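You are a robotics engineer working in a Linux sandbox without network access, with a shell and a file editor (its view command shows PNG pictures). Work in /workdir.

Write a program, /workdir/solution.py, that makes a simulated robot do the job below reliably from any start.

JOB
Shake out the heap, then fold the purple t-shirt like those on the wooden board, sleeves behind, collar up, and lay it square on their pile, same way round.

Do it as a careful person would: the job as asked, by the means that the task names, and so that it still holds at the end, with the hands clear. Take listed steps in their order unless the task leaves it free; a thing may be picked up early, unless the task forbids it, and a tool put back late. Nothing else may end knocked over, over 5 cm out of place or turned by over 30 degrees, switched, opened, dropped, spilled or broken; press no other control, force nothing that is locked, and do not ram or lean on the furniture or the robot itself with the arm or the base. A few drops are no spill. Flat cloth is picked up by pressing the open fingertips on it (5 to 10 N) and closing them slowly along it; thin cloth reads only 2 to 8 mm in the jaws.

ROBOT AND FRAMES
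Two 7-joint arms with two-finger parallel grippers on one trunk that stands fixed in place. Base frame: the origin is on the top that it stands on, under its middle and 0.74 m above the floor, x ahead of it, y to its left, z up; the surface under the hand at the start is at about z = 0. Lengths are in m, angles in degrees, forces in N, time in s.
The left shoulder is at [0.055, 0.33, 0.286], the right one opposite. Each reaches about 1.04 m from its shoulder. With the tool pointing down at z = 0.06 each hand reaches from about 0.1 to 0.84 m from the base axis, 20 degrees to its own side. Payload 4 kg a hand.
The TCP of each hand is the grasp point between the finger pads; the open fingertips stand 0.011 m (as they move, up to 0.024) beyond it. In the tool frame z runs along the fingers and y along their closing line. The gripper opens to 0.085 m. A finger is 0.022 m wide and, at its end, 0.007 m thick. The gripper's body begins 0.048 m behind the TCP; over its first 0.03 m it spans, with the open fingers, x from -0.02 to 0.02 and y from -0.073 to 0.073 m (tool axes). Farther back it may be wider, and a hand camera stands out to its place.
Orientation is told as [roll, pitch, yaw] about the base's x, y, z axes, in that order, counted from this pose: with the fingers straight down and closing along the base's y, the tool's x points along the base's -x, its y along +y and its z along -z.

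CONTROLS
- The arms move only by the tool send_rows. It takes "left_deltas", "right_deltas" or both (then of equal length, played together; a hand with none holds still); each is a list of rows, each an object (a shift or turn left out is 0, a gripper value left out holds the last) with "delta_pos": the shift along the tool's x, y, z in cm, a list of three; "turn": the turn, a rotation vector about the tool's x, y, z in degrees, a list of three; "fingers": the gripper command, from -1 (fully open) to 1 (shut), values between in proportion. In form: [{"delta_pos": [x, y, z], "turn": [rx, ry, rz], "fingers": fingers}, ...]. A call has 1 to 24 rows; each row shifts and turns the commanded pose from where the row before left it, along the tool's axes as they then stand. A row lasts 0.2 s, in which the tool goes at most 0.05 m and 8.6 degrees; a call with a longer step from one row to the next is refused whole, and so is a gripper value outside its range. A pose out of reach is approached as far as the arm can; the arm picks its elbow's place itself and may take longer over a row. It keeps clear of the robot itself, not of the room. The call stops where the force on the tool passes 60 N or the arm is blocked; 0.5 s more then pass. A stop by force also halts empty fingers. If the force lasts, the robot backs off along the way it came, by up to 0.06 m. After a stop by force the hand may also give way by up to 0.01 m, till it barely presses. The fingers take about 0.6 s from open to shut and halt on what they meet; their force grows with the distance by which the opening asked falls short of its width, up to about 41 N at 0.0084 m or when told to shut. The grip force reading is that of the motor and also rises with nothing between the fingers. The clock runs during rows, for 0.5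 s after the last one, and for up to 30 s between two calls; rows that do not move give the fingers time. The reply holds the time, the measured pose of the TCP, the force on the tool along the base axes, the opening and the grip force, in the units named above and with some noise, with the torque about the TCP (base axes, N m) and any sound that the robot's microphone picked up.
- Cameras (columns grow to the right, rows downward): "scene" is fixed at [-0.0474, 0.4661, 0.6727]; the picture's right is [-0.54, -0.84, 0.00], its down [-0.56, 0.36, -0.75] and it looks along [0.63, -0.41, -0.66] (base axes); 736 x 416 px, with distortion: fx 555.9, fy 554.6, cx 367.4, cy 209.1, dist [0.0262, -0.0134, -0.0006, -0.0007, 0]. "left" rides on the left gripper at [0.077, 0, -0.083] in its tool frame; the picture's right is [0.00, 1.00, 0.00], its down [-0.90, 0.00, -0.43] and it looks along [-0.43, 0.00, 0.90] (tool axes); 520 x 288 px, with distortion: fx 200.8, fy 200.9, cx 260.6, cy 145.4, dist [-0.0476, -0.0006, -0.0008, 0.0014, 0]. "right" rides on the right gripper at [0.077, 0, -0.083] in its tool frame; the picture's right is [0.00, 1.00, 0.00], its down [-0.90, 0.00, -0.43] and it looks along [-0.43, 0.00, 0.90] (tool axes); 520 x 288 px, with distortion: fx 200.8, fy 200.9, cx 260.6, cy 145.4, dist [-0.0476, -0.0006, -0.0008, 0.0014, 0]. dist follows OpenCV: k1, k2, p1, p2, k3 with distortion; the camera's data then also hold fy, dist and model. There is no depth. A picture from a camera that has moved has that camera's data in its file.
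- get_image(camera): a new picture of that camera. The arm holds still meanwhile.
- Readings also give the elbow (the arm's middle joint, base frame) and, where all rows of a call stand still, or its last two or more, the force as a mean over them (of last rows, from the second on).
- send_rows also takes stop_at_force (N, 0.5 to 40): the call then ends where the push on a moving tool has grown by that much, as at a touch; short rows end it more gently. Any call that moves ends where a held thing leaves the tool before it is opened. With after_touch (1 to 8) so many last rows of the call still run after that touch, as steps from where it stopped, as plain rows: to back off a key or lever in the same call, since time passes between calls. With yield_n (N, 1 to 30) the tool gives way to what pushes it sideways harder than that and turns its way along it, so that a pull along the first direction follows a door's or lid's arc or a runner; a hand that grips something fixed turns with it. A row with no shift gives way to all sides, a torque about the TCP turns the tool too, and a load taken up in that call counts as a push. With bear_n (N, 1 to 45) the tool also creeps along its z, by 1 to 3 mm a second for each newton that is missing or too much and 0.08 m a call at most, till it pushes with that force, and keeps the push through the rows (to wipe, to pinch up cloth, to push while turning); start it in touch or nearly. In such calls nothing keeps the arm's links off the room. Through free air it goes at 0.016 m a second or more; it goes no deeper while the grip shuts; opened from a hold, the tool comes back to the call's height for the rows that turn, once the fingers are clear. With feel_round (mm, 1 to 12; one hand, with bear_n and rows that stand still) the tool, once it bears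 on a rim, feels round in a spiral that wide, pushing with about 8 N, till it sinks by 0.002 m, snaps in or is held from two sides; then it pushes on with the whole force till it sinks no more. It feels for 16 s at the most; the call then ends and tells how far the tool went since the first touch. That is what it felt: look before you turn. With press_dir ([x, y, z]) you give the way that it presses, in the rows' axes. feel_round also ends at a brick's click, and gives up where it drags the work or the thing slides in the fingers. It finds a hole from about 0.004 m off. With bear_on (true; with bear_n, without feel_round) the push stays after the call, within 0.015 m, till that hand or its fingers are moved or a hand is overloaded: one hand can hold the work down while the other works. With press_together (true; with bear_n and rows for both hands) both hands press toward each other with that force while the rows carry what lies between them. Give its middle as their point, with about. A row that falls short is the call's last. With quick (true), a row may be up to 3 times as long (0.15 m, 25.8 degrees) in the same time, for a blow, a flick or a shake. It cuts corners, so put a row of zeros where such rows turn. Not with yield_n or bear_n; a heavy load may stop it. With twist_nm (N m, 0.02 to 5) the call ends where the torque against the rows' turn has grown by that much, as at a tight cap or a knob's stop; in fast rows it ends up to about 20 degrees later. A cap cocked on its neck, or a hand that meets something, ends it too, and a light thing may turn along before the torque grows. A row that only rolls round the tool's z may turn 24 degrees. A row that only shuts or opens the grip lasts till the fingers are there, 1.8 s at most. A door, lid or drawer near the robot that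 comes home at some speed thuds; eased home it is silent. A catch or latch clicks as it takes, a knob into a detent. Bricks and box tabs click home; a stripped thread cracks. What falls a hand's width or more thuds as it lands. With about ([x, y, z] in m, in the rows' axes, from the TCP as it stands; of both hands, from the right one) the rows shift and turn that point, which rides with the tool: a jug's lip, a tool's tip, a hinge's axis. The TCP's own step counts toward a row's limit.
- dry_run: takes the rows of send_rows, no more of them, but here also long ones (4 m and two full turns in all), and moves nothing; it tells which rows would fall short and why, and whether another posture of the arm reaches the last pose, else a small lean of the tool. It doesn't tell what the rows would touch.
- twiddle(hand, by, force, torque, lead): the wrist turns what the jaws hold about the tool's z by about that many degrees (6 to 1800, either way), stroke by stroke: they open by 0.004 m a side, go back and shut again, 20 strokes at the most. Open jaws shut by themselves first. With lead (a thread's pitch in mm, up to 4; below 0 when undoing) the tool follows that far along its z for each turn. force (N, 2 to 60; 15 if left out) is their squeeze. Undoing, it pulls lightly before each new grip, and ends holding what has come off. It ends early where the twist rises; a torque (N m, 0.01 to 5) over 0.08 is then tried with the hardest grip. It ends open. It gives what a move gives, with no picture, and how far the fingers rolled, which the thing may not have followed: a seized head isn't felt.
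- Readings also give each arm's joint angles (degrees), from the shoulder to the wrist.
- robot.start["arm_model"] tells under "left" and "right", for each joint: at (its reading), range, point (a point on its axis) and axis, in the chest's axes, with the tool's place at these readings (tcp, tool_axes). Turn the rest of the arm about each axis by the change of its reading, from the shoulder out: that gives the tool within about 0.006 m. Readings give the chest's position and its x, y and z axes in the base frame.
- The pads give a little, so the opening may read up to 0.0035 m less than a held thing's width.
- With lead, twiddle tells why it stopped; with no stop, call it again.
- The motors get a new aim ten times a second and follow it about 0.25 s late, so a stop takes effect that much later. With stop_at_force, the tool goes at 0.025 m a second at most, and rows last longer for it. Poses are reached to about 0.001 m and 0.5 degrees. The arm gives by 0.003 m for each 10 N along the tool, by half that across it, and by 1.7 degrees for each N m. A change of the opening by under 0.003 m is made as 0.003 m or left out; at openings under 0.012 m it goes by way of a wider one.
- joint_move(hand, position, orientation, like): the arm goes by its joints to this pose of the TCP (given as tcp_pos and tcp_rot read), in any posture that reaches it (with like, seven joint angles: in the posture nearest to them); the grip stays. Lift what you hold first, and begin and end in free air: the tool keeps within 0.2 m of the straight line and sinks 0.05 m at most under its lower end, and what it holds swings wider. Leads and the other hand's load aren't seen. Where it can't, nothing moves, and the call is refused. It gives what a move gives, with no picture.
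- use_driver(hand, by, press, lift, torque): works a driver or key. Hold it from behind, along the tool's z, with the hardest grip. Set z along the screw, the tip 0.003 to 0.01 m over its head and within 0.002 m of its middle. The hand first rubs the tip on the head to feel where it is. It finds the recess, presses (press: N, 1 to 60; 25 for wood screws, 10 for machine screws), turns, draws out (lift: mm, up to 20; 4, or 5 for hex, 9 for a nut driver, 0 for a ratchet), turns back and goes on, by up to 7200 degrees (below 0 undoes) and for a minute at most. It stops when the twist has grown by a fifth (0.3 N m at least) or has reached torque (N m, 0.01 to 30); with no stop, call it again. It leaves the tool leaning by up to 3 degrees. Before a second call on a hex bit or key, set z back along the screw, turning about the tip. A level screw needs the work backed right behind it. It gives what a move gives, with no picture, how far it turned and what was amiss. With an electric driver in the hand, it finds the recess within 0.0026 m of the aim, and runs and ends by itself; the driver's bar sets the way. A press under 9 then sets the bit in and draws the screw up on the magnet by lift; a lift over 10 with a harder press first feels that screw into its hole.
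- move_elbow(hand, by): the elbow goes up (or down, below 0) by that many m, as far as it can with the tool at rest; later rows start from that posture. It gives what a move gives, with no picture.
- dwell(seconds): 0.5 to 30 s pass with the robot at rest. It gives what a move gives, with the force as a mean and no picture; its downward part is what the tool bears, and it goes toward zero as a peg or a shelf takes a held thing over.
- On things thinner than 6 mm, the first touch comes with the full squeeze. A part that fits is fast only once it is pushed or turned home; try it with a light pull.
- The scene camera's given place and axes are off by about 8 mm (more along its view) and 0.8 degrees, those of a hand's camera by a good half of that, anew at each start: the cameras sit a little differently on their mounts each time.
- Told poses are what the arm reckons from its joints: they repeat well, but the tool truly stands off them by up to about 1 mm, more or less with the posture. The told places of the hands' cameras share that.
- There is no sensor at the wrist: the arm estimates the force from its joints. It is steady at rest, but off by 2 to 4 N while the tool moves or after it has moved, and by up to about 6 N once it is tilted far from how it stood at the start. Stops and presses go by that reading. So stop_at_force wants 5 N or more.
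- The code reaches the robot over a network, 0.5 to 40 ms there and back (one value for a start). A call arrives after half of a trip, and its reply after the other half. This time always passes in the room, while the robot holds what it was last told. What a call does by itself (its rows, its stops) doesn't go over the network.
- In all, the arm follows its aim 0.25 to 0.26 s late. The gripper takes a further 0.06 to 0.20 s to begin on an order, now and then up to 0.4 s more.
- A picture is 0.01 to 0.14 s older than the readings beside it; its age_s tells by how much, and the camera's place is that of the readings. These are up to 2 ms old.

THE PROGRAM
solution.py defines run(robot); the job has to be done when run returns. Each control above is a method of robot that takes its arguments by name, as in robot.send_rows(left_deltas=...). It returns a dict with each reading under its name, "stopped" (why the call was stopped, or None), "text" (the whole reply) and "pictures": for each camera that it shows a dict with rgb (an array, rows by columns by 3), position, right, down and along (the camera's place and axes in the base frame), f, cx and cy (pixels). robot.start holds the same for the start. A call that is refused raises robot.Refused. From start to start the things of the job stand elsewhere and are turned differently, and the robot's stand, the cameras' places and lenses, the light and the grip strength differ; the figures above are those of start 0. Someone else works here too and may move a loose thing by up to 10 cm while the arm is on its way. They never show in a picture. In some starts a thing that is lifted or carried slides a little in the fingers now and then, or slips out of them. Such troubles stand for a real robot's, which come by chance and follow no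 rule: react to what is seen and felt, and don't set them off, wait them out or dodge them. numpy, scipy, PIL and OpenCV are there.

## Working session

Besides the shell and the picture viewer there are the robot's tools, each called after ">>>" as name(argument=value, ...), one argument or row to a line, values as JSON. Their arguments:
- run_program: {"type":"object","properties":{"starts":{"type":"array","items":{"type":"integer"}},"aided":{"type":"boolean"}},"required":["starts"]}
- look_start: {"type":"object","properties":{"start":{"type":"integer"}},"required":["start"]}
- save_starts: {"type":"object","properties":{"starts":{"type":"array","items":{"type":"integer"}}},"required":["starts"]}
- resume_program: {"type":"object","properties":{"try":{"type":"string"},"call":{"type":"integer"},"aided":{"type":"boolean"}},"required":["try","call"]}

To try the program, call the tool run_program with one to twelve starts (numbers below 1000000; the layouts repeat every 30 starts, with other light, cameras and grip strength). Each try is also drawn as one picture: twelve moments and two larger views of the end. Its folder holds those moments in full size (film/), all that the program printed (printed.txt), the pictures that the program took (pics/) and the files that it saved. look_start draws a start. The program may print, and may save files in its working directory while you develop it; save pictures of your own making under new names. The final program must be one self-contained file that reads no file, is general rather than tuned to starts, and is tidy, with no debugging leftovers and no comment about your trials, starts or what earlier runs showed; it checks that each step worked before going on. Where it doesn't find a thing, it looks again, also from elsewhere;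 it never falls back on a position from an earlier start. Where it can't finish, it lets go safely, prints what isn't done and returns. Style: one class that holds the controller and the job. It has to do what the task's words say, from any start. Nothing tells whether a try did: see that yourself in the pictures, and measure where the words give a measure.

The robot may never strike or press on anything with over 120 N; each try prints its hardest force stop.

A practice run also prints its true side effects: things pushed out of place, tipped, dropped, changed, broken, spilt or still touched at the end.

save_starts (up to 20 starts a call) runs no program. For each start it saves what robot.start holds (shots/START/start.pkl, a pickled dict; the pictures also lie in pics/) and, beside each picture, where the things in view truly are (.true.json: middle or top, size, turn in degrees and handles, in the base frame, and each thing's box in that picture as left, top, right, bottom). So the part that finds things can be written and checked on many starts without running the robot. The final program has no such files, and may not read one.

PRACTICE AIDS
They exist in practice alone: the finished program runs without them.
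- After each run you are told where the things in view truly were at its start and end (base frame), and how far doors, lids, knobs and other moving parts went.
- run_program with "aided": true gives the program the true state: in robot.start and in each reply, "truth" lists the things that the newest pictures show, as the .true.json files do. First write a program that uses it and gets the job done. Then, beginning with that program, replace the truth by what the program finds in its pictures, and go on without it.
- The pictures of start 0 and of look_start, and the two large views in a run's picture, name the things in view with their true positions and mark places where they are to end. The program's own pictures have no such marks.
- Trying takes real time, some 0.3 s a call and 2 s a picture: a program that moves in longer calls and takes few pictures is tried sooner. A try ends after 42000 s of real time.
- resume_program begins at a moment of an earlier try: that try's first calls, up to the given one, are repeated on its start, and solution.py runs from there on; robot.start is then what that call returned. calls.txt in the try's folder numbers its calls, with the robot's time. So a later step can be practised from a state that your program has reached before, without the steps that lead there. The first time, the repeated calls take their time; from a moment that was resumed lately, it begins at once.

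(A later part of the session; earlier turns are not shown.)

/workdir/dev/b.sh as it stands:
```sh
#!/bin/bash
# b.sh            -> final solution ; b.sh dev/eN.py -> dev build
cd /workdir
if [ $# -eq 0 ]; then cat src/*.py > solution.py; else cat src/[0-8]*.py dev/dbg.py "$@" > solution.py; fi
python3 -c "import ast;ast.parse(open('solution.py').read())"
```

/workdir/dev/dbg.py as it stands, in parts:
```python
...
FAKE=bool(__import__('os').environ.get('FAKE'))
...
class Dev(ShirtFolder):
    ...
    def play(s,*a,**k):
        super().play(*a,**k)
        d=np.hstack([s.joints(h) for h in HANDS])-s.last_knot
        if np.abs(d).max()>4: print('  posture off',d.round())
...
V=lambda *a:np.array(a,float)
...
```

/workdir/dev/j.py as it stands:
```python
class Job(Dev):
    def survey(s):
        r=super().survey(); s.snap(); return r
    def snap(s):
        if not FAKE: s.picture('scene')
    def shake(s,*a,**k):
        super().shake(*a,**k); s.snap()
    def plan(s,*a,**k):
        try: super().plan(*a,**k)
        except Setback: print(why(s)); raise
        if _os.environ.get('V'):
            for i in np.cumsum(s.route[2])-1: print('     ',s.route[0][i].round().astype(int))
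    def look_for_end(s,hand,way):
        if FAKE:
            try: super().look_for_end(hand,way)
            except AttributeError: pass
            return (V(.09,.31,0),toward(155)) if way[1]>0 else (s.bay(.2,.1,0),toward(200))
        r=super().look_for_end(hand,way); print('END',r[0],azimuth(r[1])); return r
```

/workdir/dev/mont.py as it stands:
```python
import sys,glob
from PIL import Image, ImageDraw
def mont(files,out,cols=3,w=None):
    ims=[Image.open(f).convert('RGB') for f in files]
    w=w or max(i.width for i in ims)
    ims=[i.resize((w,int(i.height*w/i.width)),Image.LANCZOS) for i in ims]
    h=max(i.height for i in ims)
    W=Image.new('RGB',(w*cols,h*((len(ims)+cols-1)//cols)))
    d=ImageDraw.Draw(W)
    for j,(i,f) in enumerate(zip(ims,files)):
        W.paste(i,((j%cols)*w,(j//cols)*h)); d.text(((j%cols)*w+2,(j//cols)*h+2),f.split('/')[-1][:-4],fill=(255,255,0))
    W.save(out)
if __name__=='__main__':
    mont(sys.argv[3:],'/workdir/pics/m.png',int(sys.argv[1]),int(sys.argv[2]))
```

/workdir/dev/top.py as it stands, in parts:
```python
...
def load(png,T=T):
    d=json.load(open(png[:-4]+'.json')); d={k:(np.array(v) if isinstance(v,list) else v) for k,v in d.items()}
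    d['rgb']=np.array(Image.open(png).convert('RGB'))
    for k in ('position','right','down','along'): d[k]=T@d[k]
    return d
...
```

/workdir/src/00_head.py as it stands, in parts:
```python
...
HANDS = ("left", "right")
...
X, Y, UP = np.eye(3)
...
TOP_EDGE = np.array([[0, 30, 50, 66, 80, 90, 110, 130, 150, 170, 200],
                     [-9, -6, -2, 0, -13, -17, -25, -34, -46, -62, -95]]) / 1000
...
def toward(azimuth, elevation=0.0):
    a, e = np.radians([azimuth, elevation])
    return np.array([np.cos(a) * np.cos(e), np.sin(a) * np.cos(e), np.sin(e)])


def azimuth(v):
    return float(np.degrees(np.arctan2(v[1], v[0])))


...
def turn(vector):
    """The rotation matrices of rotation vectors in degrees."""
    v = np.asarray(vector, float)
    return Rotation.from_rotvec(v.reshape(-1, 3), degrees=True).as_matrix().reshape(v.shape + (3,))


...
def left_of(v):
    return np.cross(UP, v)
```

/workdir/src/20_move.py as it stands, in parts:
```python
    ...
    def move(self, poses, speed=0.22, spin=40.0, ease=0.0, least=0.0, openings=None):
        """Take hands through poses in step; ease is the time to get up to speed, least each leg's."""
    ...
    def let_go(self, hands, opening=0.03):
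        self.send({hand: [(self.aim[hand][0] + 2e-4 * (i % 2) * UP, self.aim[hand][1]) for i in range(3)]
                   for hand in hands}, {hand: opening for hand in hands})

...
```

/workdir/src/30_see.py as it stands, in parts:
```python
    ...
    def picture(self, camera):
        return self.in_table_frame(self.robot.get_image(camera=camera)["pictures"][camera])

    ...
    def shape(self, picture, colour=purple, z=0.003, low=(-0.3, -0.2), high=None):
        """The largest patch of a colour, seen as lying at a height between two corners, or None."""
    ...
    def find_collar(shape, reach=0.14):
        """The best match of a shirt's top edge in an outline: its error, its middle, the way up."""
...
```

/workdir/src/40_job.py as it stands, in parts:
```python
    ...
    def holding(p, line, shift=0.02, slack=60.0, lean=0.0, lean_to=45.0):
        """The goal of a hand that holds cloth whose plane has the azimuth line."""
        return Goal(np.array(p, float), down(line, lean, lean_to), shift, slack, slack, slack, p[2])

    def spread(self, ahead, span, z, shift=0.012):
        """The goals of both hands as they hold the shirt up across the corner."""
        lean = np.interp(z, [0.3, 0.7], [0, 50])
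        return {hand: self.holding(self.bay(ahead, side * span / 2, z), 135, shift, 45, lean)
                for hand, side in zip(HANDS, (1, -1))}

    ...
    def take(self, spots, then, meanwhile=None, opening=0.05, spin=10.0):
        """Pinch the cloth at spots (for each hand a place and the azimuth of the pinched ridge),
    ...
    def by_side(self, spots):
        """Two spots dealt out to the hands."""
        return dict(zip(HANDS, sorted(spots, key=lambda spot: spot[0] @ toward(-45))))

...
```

View /workdir/pics/t.png

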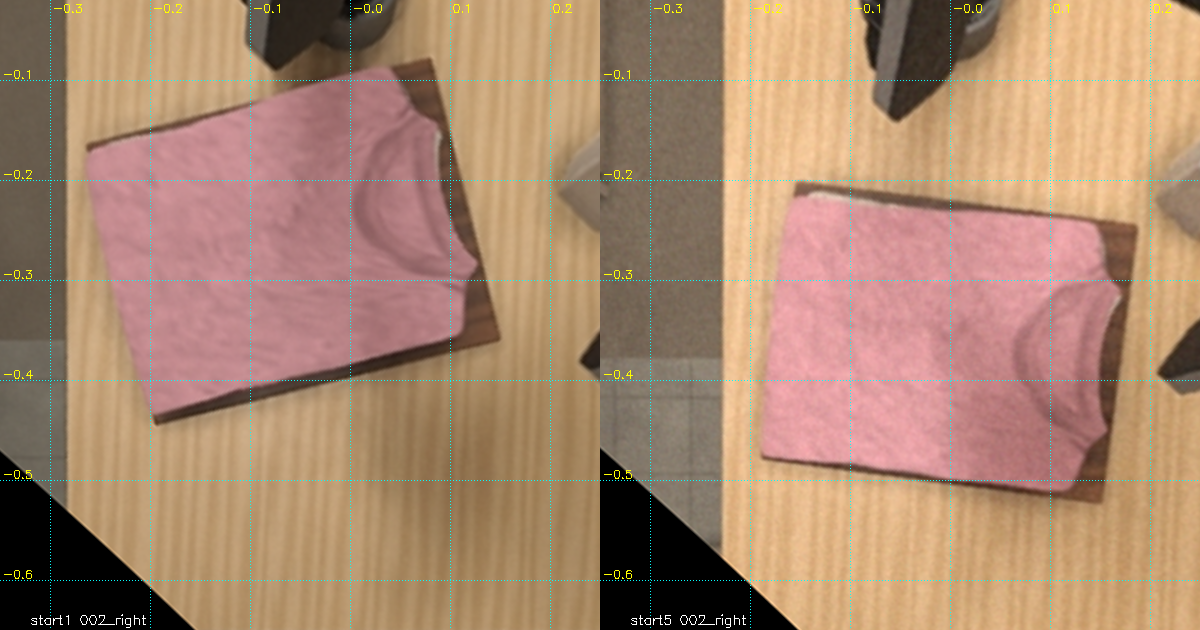

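```bash
cd /workdir
cat > dev/e10.py <<'E'
def exp(robot):
    n=np.array([t for t in robot.start['truth'] if 'neck' in t][0]['neck'])@turn(45*UP).T if not FAKE else V(.101,.194,0)
    W={(.084,.181):(.495,.585),(.106,.187):(.495,.685),(.101,.194):(.545,.635),(.115,.153):(.495,.485),(.127,.138):(.545,.535)}
    c=Job(robot,W[min(W,key=lambda k:np.linalg.norm(n[:2]-k))],43)
    if FAKE: c.survey(); e,m,u=0,V(.09,.18,0),toward(225)
    else: e,m,u=min([c.find_collar(c.shape(c.picture(h))) for h in HANDS],key=lambda r:r[0])
    print('COLLAR',e,m,azimuth(u))
    half=.15; inside=np.interp(half,*TOP_EDGE)-.02
    spots=c.by_side([(m+inside*u+s*half*left_of(u),azimuth(u)+90-15*s) for s in (1,-1)])
    end,y=c.walls[0]-.11,min(c.walls[1]-.27,.27)
    path=[(.02,.60,40),(-.04,.535,35),(-.17,.42,25),(-.305,.29,10),(-.17,.20,5),(-.06,.10,0),(0,.015,0)]
    st=[{h:c.holding((end+x,y+s*half,z),90,.002,20 if z>.05 else 10,lean,0) for h,s in zip(HANDS,(1,-1))} for x,z,lean in path]
    c.take(spots,[c.spread(.26,2*half,.4),c.spread(.28,2*half,.66)]+st)
    c.play(2); c.snap(); c.shake(HANDS,.035*toward(45)+.015*UP,2)
    c.play(1); c.snap(); c.play(3,speed=.2,ease=.4); c.snap(); c.play(speed=.2,ease=.4); c.snap()
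    c.let_go(HANDS,.02)
    c.move({h:[(c.aim[h][0]+V(.03,0,0),c.aim[h][1]),(c.aim[h][0]+V(.035,0,.07),c.aim[h][1])] for h in HANDS},.1)
    shapes=c.survey()
    if FAKE: m,u,L=V(end+.066,y,0),X,.36
    else:
        for s in shapes:
            e,m,u=c.find_collar(s); d=s.line-m; L=-np.median((d@u)[(np.abs(d@left_of(u))<.15)&(d@u<-.2)]); print('HALF',e,m,azimuth(u),'L',L)
        s=min(shapes,key=lambda s:c.find_collar(s)[0]); e,m,u=c.find_collar(s); d=s.line-m; L=-np.median((d@u)[(np.abs(d@left_of(u))<.15)&(d@u<-.2)])
    hem=L-(.607-L); v=left_of(u)
    a,b=m+.143*v-(hem+.02)*u,m+.143*v-(L-.03)*u; span=np.linalg.norm(a-b)
    print('ridge',a,b,span)
    spots={'right':(a,azimuth(u)),'left':(b,azimuth(u))}
    x0=end+.066-(hem+.02); yr=y+.14
    path=[(-.05,.25),(-.06,.55),(-.08,.49),(-.19,.38),(-.305,.27),(-.17,.19),(-.06,.10),(0,.02)]
    st=[{h:c.holding((x0-k*span,yr+dy,z),0,.002,20 if z>.05 else 10,20*(z>.3),45) for h,k in zip(HANDS,(1,0))} for dy,z in path]
    c.take(spots,st,spin=5)
    c.play(1,speed=.15); c.snap(); c.play(1,speed=.2); c.snap()
    if not FAKE: [c.picture(h) for h in HANDS]
    c.play(3,speed=.15,ease=.4); c.snap(); c.play(speed=.15,ease=.4); c.snap()
    c.let_go(HANDS,.025)
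    c.move({h:[(c.aim[h][0]+V(0,.03,.005),c.aim[h][1]),(c.aim[h][0]+V(0,.035,.08),c.aim[h][1])] for h in HANDS},.1)
    c.survey()
E
dev/b.sh dev/j.py dev/e10.py && V=1 python3 dev/fake.py 5 | cut -c1-200
```

```text
  plan flaw 0.60 cost 13 tries 1 in 0.3s
      [ 31 -26  -1 106  -8  74   2  25 -29   4 109 -16  77  39]
#44 t3.5 rt0 send l[0.075 0.291 0.443] q[29, -26, -2, 106, -9, 74, 3] Fz0.0 w0.0853 r[0.293 0.049 0.442] q[26, -29, 5, 109, -16, 77, 38] Fz0.0 w0.0853  
#45 pic left own [[0.141, 0.337, 0.004], [0.129, 0.444, 0.002], [0.263, 0.334, 0.012], [0.078, 0.371, 0.001]] neck [0.194 0.536 0.004] open 0.12
#46 pic right own [[0.141, 0.337, 0.004], [0.129, 0.444, 0.002], [0.263, 0.334, 0.012], [0.078, 0.371, 0.001]] neck [0.194 0.536 0.004] open 0.12
COLLAR 0 [0.09 0.18 0.  ] -135.0
  plan flaw 0.60 cost 119 tries 1 in 1.4s
      [  47   21    5  129   10   46 -155   50   20   -2  125    2   37   22]
      [  47   34    6  129   10   35 -159   53   32    1  125    4   28   19]
      [  28  -23   -7  105    1   81 -124   59  -11   -4   98   14   84   26]
      [  19  -29  -24   75   20   87 -128   59  -20  -15   73   33   89   28]
      [ 19  20 -30  46  22  69 -92  45  -7  -7  71  42  99  10]
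      [ 12  17 -32  55  15  73 -86  47  -6  -9  76  34 101   2]
      [ -3   7 -32  80   0  71 -73  52   0 -16  85  20  98 -18]
      [ -9   4 -29 102  -1  70 -66  57   8 -20  97   7  78 -30]
      [  6  27 -28  91   9  61 -79  41  11 -12 112   7  63 -11]
      [ 18  47 -22  72  16  62 -86  24  22  -6 119   6  44  10]
      [ 23  60 -19  62  19  59 -88  18  35  -3 121   9  29  16]
#47 t7.4 rt2 send l[0.038 0.329 0.043] q[45, 34, 3, 129, 12, 36, -162] Fz0.0 w0.0853 r[0.242 0.123 0.044] q[53, 32, 0, 125, 5, 28, 18] Fz0.0 w0.0853  
#48 t9.7 rt2 send l[0.038 0.329 0.023] q[47, 37, 4, 130, 13, 31, -164] Fz0.0 w0.0853 r[0.242 0.123 0.025] q[53, 35, 0, 126, 5, 24, 18] Fz0.0 w0.0853  
#49 t12.6 rt2 send l[0.054 0.317 0.673] q[13, -31, -24, 75, 15, 85, -123] Fz0.0 w0.0853 r[0.266 0.107 0.673] q[60, -20, -15, 73, 34, 89, 28] Fz0.0 w0.0853  
  posture off [-6. -1.  0.  0. -5. -1.  4.  1.  0.  0. -0.  0.  0. -0.]
#50 t15.1 rt2 send l[0.054 0.317 0.673] q[13, -31, -24, 75, 15, 85, -123] Fz0.0 w0.0853 r[0.266 0.107 0.673] q[61, -20, -15, 73, 34, 90, 27] Fz0.0 w0.0853  
#51 t17.0 rt2 send l[0.438 0.415 0.616] q[15, 21, -38, 46, 27, 70, -94] Fz0.0 w0.0853 r[0.439 0.114 0.617] q[47, -7, -6, 71, 42, 100, 10] Fz0.0 w0.0853  
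  posture off [-4.  1. -8. -0.  5.  1. -2.  1. -0.  1.  0.  0.  0. -0.]
#52 t20.3 rt2 send l[0.128 0.42  0.314] q[-19, 5, -40, 101, 1, 70, -68] Fz0.0 w0.0853 r[0.128 0.12  0.314] q[57, 8, -19, 97, 7, 78, -30] Fz0.0 w0.0853  
  posture off [-10.   1. -11.  -0.   1.   0.  -1.   1.  -0.   1.   0.  -0.  -0.   0.]
  mended 0.14
#53 t23.4 rt2 send l[0.434 0.42  0.039] q[20, 61, -27, 61, 26, 60, -92] Fz0.0 w0.0853 r[0.434 0.122 0.039] q[19, 35, -2, 120, 9, 29, 17] Fz0.0 w0.0853  
#54 t24.5 rt2 send l[0.434 0.42  0.039] q[20, 61, -27, 61, 26, 60, -92] Fz0.0 w0.0853 r[0.434 0.122 0.039] q[19, 35, -2, 120, 9, 29, 17] Fz0.0 w0.0853  
#55 t26.2 rt2 send l[0.469 0.42  0.109] q[23, 62, -28, 46, 24, 74, -89] Fz0.0 w0.0853 r[0.469 0.122 0.109] q[13, 27, -4, 114, 8, 43, 23] Fz0.0 w0.0853  
  plan flaw 0.60 cost 17 tries 1 in 0.3s
      [ 24 -24  -7 103  -9  76   3  14 -30  -2 109 -19  78  35]
#56 t29.7 rt3 send l[0.08  0.288 0.446] q[20, -24, -9, 103, -11, 77, 6] Fz0.0 w0.0853 r[0.289 0.051 0.441] q[13, -30, -3, 109, -20, 78, 36] Fz0.0 w0.0853  
  posture off [-4. -0. -2. -0. -2.  0.  2. -1. -0. -0. -0. -1.  0.  1.]
#57 pic left own [[0.141, 0.337, 0.004], [0.129, 0.444, 0.002], [0.263, 0.334, 0.012], [0.078, 0.371, 0.001]] neck [0.194 0.536 0.004] open 0.12
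#58 pic right own [[0.141, 0.337, 0.004], [0.129, 0.444, 0.002], [0.263, 0.334, 0.012], [0.078, 0.371, 0.001]] neck [0.194 0.536 0.004] open 0.12
ridge [0.368 0.413 0.   ] [0.171 0.413 0.   ] 0.19699999999999995
  plan flaw 0.60 cost 84 tries 1 in 1.2s
      [ 21  25  -3 116   1  37  20  35  51   4  62 -10  68 -72]
      [ 24  36  -1 115   3  32  18  35  56   5  66 -11  60 -72]
      [ 30  10  -3 102   1  66  11  38  34   7  65  -6  79 -76]
      [ 34  -8  -8  72  10  90   3  54  13  11  53  15  84 -84]
      [ 35  -6 -11  79  12  88  -3  52  12  11  62  12  82 -85]
      [ 43   0 -22  91  12  80 -19  48   4  11  87   7  76 -82]
      [ 48  12 -26  97   4  67 -26  43   4  15 105   0  75 -74]
      [ 35  15 -20 109   6  57 -12  41  24  14  95  -9  63 -69]
      [ 22  25 -15 115   9  43   1  40  42  12  80 -13  59 -69]
      [ 16  36 -11 116  13  31   7  40  55  11  70 -15  56 -70]
#59 t32.8 rt4 send l[0.172 0.413 0.044] q[24, 36, -1, 115, 3, 32, 18] Fz0.0 w0.0853 r[0.37  0.413 0.044] q[33, 56, 0, 66, -7, 59, -75] Fz0.0 w0.0853  
  posture off [ 0. -0.  0.  0. -0.  0.  0. -2.  0. -4. -0.  4. -0. -3.]
#60 t35.1 rt5 send l[0.172 0.413 0.025] q[24, 38, -1, 115, 3, 29, 18] Fz0.0 w0.0853 r[0.37  0.413 0.025] q[33, 58, 0, 66, -7, 57, -75] Fz0.0 w0.0853  
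#61 t37.6 rt5 send l[0.171 0.36  0.274] q[30, 10, -3, 102, 1, 66, 11] Fz0.0 w0.0853 r[0.368 0.359 0.274] q[36, 34, 2, 65, -3, 79, -78] Fz0.0 w0.0853  
  posture off [ 0. -0.  0.  0. -0.  0.  0. -3. -0. -5. -0.  3. -0. -2.]
#62 t39.9 rt5 send l[0.162 0.345 0.571] q[34, -8, -8, 72, 11, 90, 2] Fz0.0 w0.0853 r[0.36  0.339 0.57 ] q[50, 13, 6, 53, 17, 85, -85] Fz0.0 w0.0853  
  posture off [ 1. -0.  0.  0.  0.  0. -0. -3.  0. -5. -0.  2.  0. -1.]
#63 t43.4 rt5 send l[0.17  0.106 0.294] q[48, 12, -26, 97, 4, 67, -26] Fz0.0 w0.0853 r[0.367 0.107 0.294] q[38, 4, 10, 105, 1, 75, -74] Fz0.0 w0.0853  
  posture off [ 0. -0.  0.  0. -0.  0.  0. -5.  0. -5. -0.  0.  0. -1.]
#64 t47.1 rt5 send l[0.172 0.41  0.044] q[17, 36, -11, 116, 13, 30, 8] Fz0.0 w0.0853 r[0.369 0.409 0.044] q[38, 54, 7, 70, -11, 55, -72] Fz0.0 w0.0853  
#65 t48.2 rt5 send l[0.172 0.41  0.044] q[17, 36, -11, 116, 13, 31, 8] Fz0.0 w0.0853 r[0.369 0.409 0.044] q[38, 54, 7, 70, -11, 55, -72] Fz0.0 w0.0853  
#66 t49.9 rt5 send l[0.172 0.445 0.124] q[9, 28, -15, 109, 10, 45, 15] Fz0.0 w0.0853 r[0.369 0.444 0.124] q[38, 54, 8, 55, -11, 71, -75] Fz0.0 w0.0853  
  plan flaw 0.60 cost 9 tries 1 in 0.5s
      [ 15 -25  -6 106 -16  76  24  49 -30   5 107   0  75  -6]
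#67 t52.4 rt6 send l[0.077 0.295 0.441] q[13, -25, -7, 106, -17, 76, 26] Fz0.0 w0.0853 r[0.281 0.052 0.445] q[47, -30, 4, 107, -1, 75, -4] Fz0.0 w0.0853  
#68 pic left own [[0.141, 0.337, 0.004], [0.129, 0.444, 0.002], [0.263, 0.334, 0.012], [0.078, 0.371, 0.001]] neck [0.194 0.536 0.004] open 0.12
#69 pic right own [[0.141, 0.337, 0.004], [0.129, 0.444, 0.002], [0.263, 0.334, 0.012], [0.078, 0.371, 0.001]] neck [0.194 0.536 0.004] open 0.12
```

>>> resume_program(
  try="013_start5",
  call=43,
  aided=true,
)

```text
start 5: the program ran to its end; ended at 120 s after 20 calls; force stops 0; side effects: none; picture: runs/015_start5/film.png
truly, at the start (base frame, m): daisy t-shirt middle [0.408, 0.201, 0.044], its own corners (two of the hem, then the upper outer ends) [[0.338, 0.138, 0.004], [0.405, 0.223, 0.002], [0.422, 0.05, 0.012], [0.317, 0.207, 0.001]], the middle of its top edge [0.516, 0.242, 0.004], 12% lying open
truly, at the end (base frame, m): daisy t-shirt middle [0.429, -0.065, 0.014], its own corners (two of the hem, then the upper outer ends) [[0.637, -0.044, 0.002], [0.454, -0.278, 0.002], [0.246, -0.18, 0.001], [0.509, 0.113, 0.018]], the middle of its top edge [0.475, -0.105, 0.018], 40% lying open
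ERR Setback('there is no room for a move')
```

```bash
cd /workdir; ls runs | tail -3
```

```text
014_start8
014_start9
015_start5
```

```bash
cd /workdir && cut -c1-220 runs/015_start5/log.txt | tail -42; ls runs/015_start5/pics | grep png | tr '\n' ' '
```

```text
#44 pic left own [[0.194, 0.489, 0.038], [0.445, 0.231, 0.054], [0.389, 0.134, 0.001], [0.047, 0.468, 0.001]] neck [0.101 0.194 0.002] open 0.44
#45 pic right own [[0.194, 0.489, 0.038], [0.445, 0.231, 0.054], [0.389, 0.134, 0.001], [0.047, 0.468, 0.001]] neck [0.101 0.194 0.002] open 0.44
COLLAR 0.0008957995710588784 [0.095 0.193 0.   ] -141.32732296640808
  plan flaw 0.60 cost 105 tries 1 in 0.9s
#46 t94.9 rt8 send l[0.056 0.347 0.043] q[38, 33, -1, 129, 17, 33, 20] Fz-1.0 w0.0499 r[0.239 0.118 0.043] q[49, 32, -5, 126, 8, 27, 8] Fz0.4 w0.0505  
#47 t97.2 rt35 send l[0.059 0.347 0.029] q[40, 35, 0, 130, 18, 29, 18] Fz14.4 w0.0056 r[0.239 0.119 0.027] q[50, 34, -4, 127, 9, 23, 8] Fz8.9 w0.0043  
#48 t100.1 rt65 send l[0.054 0.319 0.673] q[22, -29, -21, 76, 18, 86, 56] Fz-2.5 w0.0019 r[0.265 0.107 0.672] q[50, -21, -20, 75, 31, 87, 28] Fz-0.8 w0.004  
#49 pic scene own [[0.114, 0.381, 0.053], [0.292, 0.069, 0.062], [0.322, 0.078, 0.472], [0.078, 0.356, 0.468]] neck [0.158 0.209 0.621] open 0.11
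#50 t102.7 rt88 send l[0.055 0.319 0.673] q[22, -29, -22, 76, 18, 86, 56] Fz-1.0 w0.0019 r[0.265 0.108 0.672] q[50, -21, -20, 75, 31, 86, 28] Fz-0.3 w0.004  
#51 pic scene own [[0.091, 0.369, 0.051], [0.323, 0.129, 0.059], [0.333, 0.078, 0.474], [0.095, 0.352, 0.47]] neck [0.157 0.209 0.619] open 0.11
#52 t105.5 rt113 send l[0.438 0.417 0.615] q[22, 18, -20, 48, 14, 66, 91] Fz-3.0 w0.0019 r[0.439 0.115 0.616] q[35, -7, -15, 71, 40, 98, 12] Fz0.4 w0.004  
#53 pic scene own [[0.472, 0.426, 0.002], [0.496, 0.125, 0.002], [0.46, 0.034, 0.421], [0.485, 0.43, 0.41]] neck [0.438 0.27  0.562] open 0.12
#54 t109.8 rt152 send l[0.128 0.419 0.313] q[3, 4, -18, 102, 0, 70, 113] Fz-0.6 w0.0019 r[0.129 0.119 0.313] q[46, 8, -32, 98, 9, 76, -31] Fz1.4 w0.0037  
#55 pic scene own [[0.467, 0.416, 0.002], [0.496, 0.12, 0.002], [0.166, 0.012, 0.129], [0.195, 0.448, 0.106]] neck [0.11  0.268 0.254] open 0.48
#56 t113.0 rt188 send l[0.432 0.42  0.037] q[25, 59, -13, 62, 11, 58, 97] Fz0.7 w0.0019 r[0.435 0.121 0.039] q[13, 35, -9, 121, 16, 29, 10] Fz2.6 w0.004  
#57 pic scene own [[0.47, 0.419, 0.002], [0.496, 0.12, 0.002], [0.277, 0.051, 0.001], [0.272, 0.444, 0.018]] neck [0.401 0.265 0.03 ] open 0.4
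#58 t114.6 rt209 send l[0.432 0.42  0.037] q[25, 59, -13, 62, 11, 58, 97] Fz0.2 w0.0201 r[0.435 0.121 0.038] q[13, 35, -9, 121, 16, 29, 10] Fz0.3 w0.0201  
#59 t116.3 rt227 send l[0.467 0.421 0.107] q[27, 60, -14, 46, 11, 73, 98] Fz-2.7 w0.0201 r[0.47  0.121 0.108] q[5, 27, -13, 114, 13, 43, 18] Fz-1.1 w0.0205  
  plan flaw 0.60 cost 11 tries 1 in 0.2s
#60 t119.4 rt231 send l[0.078 0.302 0.444] q[12, -23, -5, 104, -20, 79, 40] Fz-1.0 w0.0853 r[0.286 0.052 0.441] q[13, -30, -5, 108, -18, 78, 29] Fz0.8 w0.0853  
#61 pic left own [[0.482, 0.419, 0.002], [0.518, 0.124, 0.002], [0.301, 0.047, 0.001], [0.28, 0.44, 0.018]] neck [0.41  0.262 0.018] open 0.4
#62 pic right own [[0.482, 0.419, 0.002], [0.518, 0.124, 0.002], [0.301, 0.047, 0.001], [0.28, 0.44, 0.018]] neck [0.41  0.262 0.018] open 0.4
#63 pic scene own [[0.482, 0.419, 0.002], [0.518, 0.124, 0.002], [0.301, 0.047, 0.001], [0.28, 0.44, 0.018]] neck [0.41  0.262 0.018] open 0.4
HALF 0.006283189968826749 [0.21  0.145 0.   ] -164.54748261846268 L 0.2945100501088165
HALF 0.005990000368966727 [0.205 0.147 0.   ] -168.8553376467208 L 0.29854005012446105
ridge [0.242 0.009 0.   ] [0.496 0.058 0.   ] 0.25845994987553894
  plan flaw 1.17 cost 988 tries 6 in 4.1s
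knot 19/53 arms11:6.9 span0:6.7 arms10:4.3 LR4:2.8
  File "solution.py", line 892, in plan
    try: super().plan(*a,**k)
         ~~~~~~~~~~~~^^^^^^^^
  File "solution.py", line 837, in plan
    try: return super().plan(*a,**k)
                ~~~~~~~~~~~~^^^^^^^^
  File "solution.py", line 469, in plan
    raise Setback("there is no room for a move")
<run_path>.Setback: there is no room for a move

058_scene.png 059_left.png 060_right.png 065_scene.png 067_scene.png 069_scene.png 071_scene.png 073_scene.png 078_left.png 079_right.png 080_scene.png 
```

View /workdir/runs/015_start5/film.png

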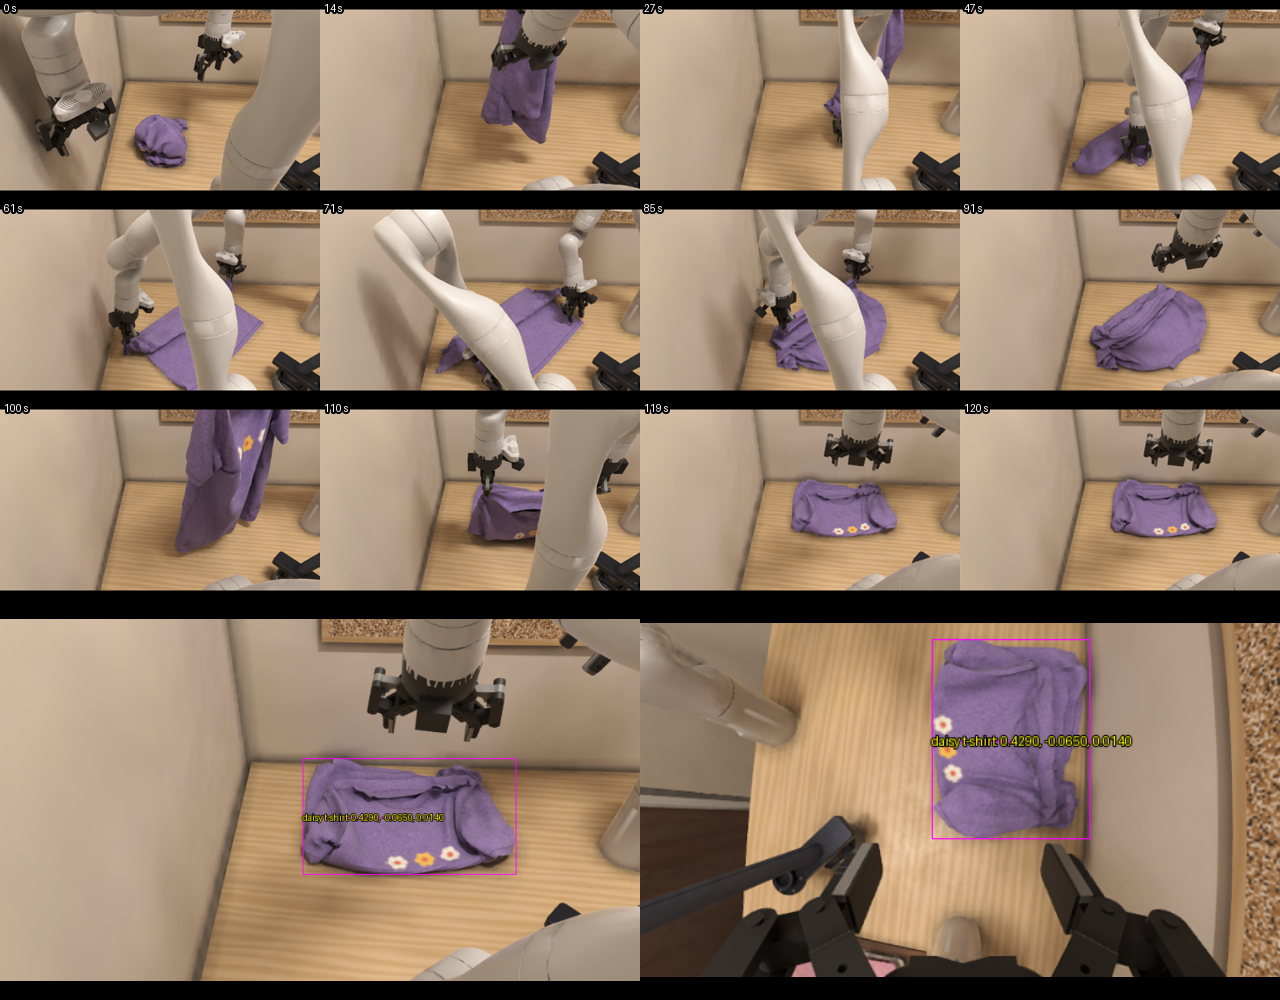

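```bash
cd /workdir && python3 dev/mont.py 2 736 runs/015_start5/pics/{065,067,069,071,073,080}_scene.png; K="x=(0.05,.58),y=(-.05,.55),res=.001" C=2 python3 dev/top.py runs/015_start5/pics/{078_left,079_right}.png
```

```text
(no output)
```

View /workdir/pics/m.png

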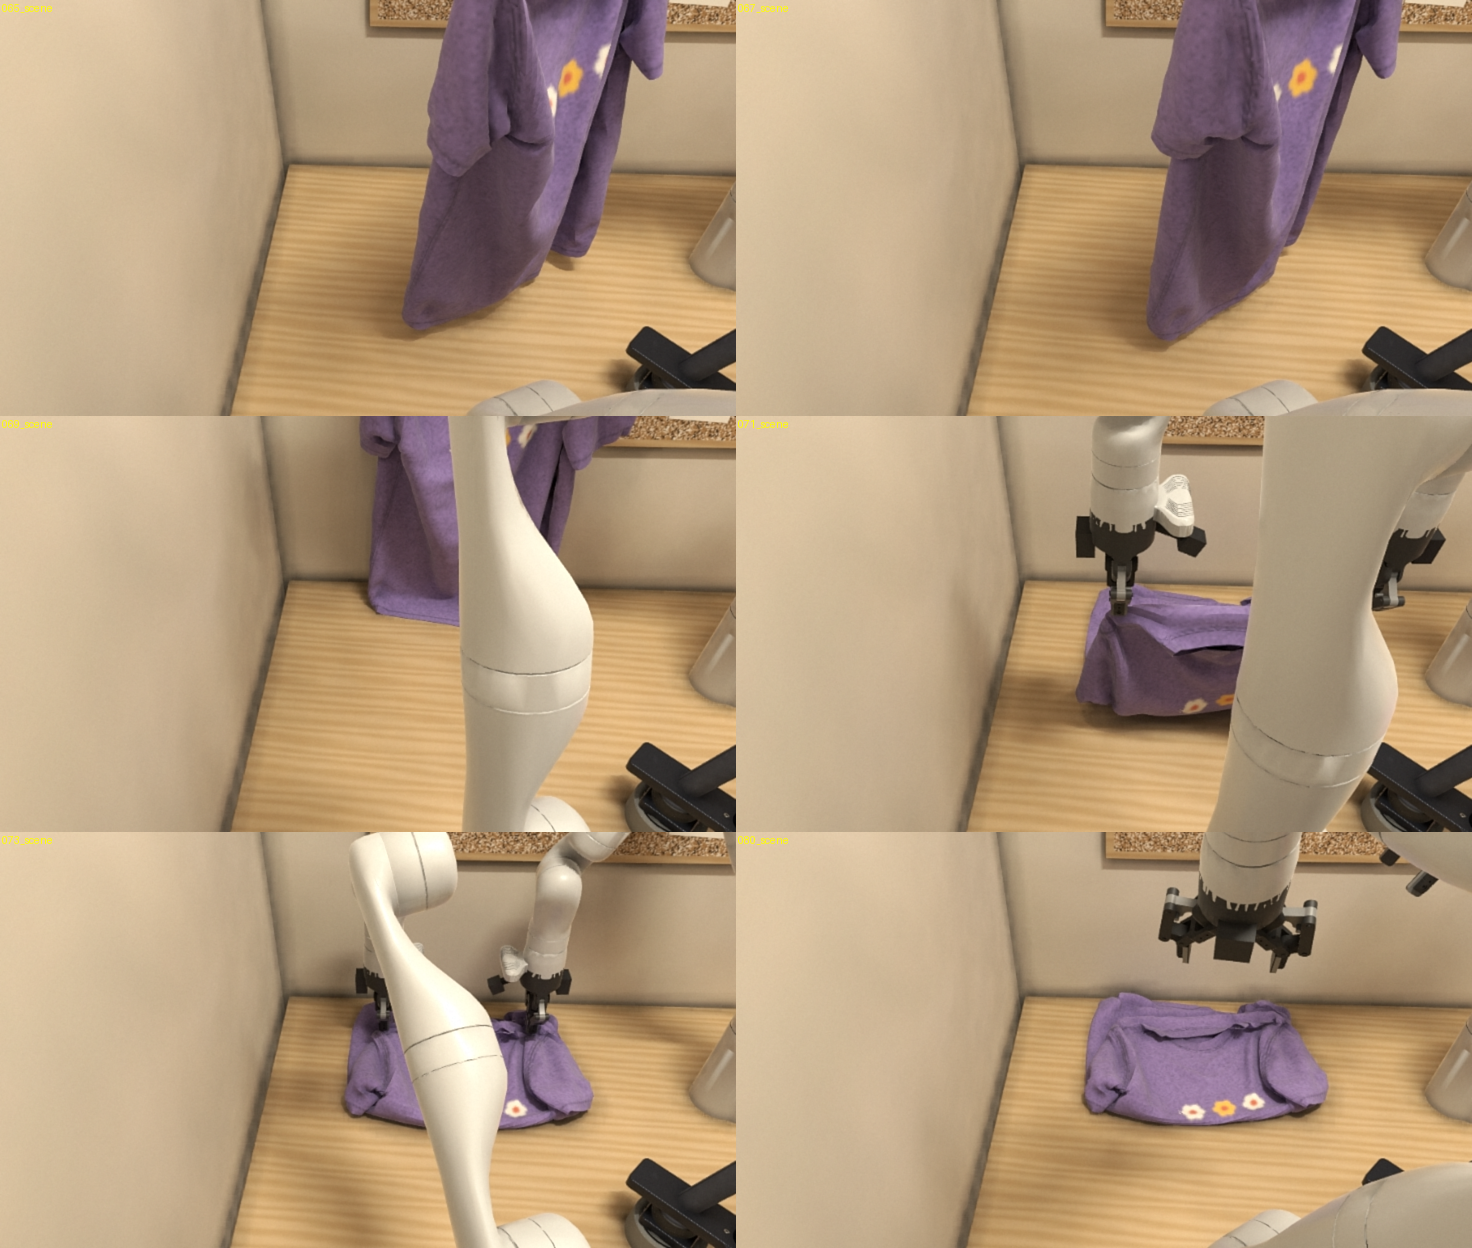

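View /workdir/pics/t.png

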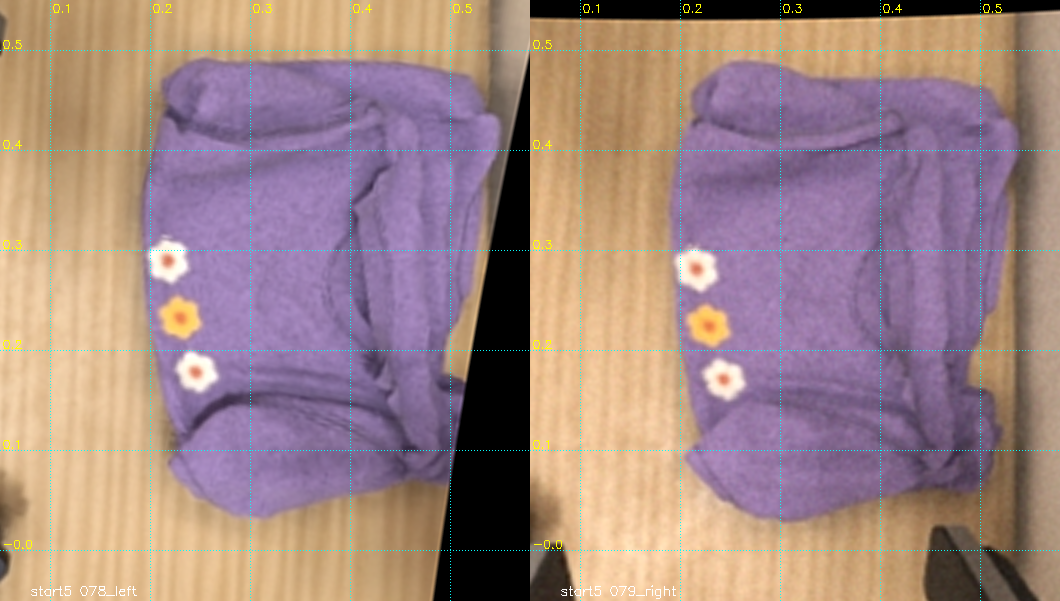

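```bash
cd /workdir && cat > dev/dims.py <<'E'
import re,glob,numpy as np
R=[]
for f in sorted(glob.glob('runs/*/log.txt')+glob.glob('runs/*/printed.txt')):
    for l in open(f):
        m=re.search(r'#(\d+) .*own (\[\[.*?\]\]) neck \[(.*?)\] open ([\d.]+)',l)
        if m:
            try: o=np.array(eval(m[2])); n=np.array(m[3].replace(',',' ').split(),float)
            except Exception: continue
            R.append((f[5:16],m[1],o,n,float(m[4])))
d=np.linalg.norm
for name,fn in dict(neck_mid=lambda o,n:d(n-o[:2].mean(0)),neck_c=lambda o,n:max(d(n-o[0]),d(n-o[1])),W=lambda o,n:d(o[0]-o[1]),AB=lambda o,n:d(o[2]-o[3]),side=lambda o,n:max(d(o[2]-o[1]),d(o[3]-o[0])),diag=lambda o,n:max(d(o[2]-o[0]),d(o[3]-o[1])),neckA=lambda o,n:max(d(n-o[2]),d(n-o[3]))).items():
    seen={}
    for r in R: seen[round(fn(r[2],r[3]),3)]=r
    print(name,[(k,seen[k][0],seen[k][1],'z%.2f'%max(seen[k][2][:,2].max(),seen[k][3][2])) for k in sorted(seen)[::-1][:6]])
print(sorted({(r[4],r[0],r[1]) for r in R})[::-1][:8])
E
python3 dev/dims.py | sed 's/np.float64//g'; python3 -c "
import json;print([t for t in json.load(open('/workdir/runs/014_start1/pics/002_right.json')).items()])" | cut -c1-600; grep -h "pink\|cream\|board" runs/014_start1/printed.txt runs/008_start1/*.txt | head -5 | cut -c1-700
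```

```text
neck_mid [((0.63), '010_start5/', '38', 'z0.76'), ((0.629), '010_start5/', '37', 'z0.76'), ((0.625), '013_start9/', '37', 'z0.72'), ((0.616), '010_start12', '38', 'z0.76'), ((0.615), '013_start8/', '37', 'z0.73'), ((0.605), '010_start0/', '37', 'z0.76')]
neck_c [((0.699), '011_start3/', '13', 'z0.61'), ((0.688), '013_start9/', '37', 'z0.72'), ((0.683), '011_start12', '13', 'z0.64'), ((0.675), '010_start12', '38', 'z0.76'), ((0.674), '010_start5/', '38', 'z0.76'), ((0.65), '013_start8/', '37', 'z0.73')]
W [((0.483), '013_start9/', '32', 'z0.02'), ((0.477), '013_start5/', '32', 'z0.01'), ((0.475), '013_start0/', '32', 'z0.01'), ((0.473), '010_start5/', '30', 'z0.02'), ((0.471), '010_start0/', '30', 'z0.02'), ((0.47), '011_start3/', '13', 'z0.61')]
AB [((0.739), '011_start10', '13', 'z0.75'), ((0.716), '009_start2/', '16', 'z0.99'), ((0.713), '009_start2/', '12', 'z0.99'), ((0.712), '009_start2/', '11', 'z0.99'), ((0.705), '011_start12', '13', 'z0.64'), ((0.7), '010_start0/', '12', 'z0.81')]
side [((0.59), '010_start1/', '23', 'z0.70'), ((0.589), '013_start2/', '26', 'z0.66'), ((0.588), '010_start1/', '24', 'z0.70'), ((0.586), '009_start2/', '16', 'z0.99'), ((0.584), '009_start2/', '12', 'z0.99'), ((0.583), '009_start2/', '11', 'z0.99')]
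diag [((0.808), '010_start12', '24', 'z0.70'), ((0.807), '010_start5/', '22', 'z0.70'), ((0.806), '009_start2/', '16', 'z0.99'), ((0.805), '010_start5/', '23', 'z0.70'), ((0.804), '010_start5/', '24', 'z0.70'), ((0.802), '009_start2/', '12', 'z0.99')]
neckA [((0.39), '011_start10', '13', 'z0.75'), ((0.386), '011_start12', '13', 'z0.64'), ((0.382), '010_start0/', '17', 'z0.56'), ((0.381), '013_start5/', '26', 'z0.65'), ((0.38), '010_start5/', '24', 'z0.70'), ((0.379), '010_start5/', '23', 'z0.70')]
[(0.49, '013_start5/', '32'), (0.49, '013_start5/', '31'), (0.49, '013_start5/', '30'), (0.49, '013_start1/', '32'), (0.49, '013_start1/', '31'), (0.49, '013_start1/', '30'), (0.48, '015_start5/', '55'), (0.44, '015_start5/', '45')]
[('position', [-0.3061, -0.2577, 0.5523]), ('right', [-0.0296, 0.9994, 0.0171]), ('down', [0.9872, 0.0265, 0.1569]), ('along', [0.1564, 0.0215, -0.9874]), ('f', 200.8), ('cx', 260.6), ('cy', 145.4), ('fy', 200.9), ('dist', [-0.0476, -0.0006, -0.0008, 0.0014, 0]), ('model', 'radial'), ('age_s', 0.093)]
```

```bash
cd /workdir && C=3 python3 dev/see.py runs/013_start{0,1,5,8,9,10}/pics/039_left.png
```

```text
(no output)
```

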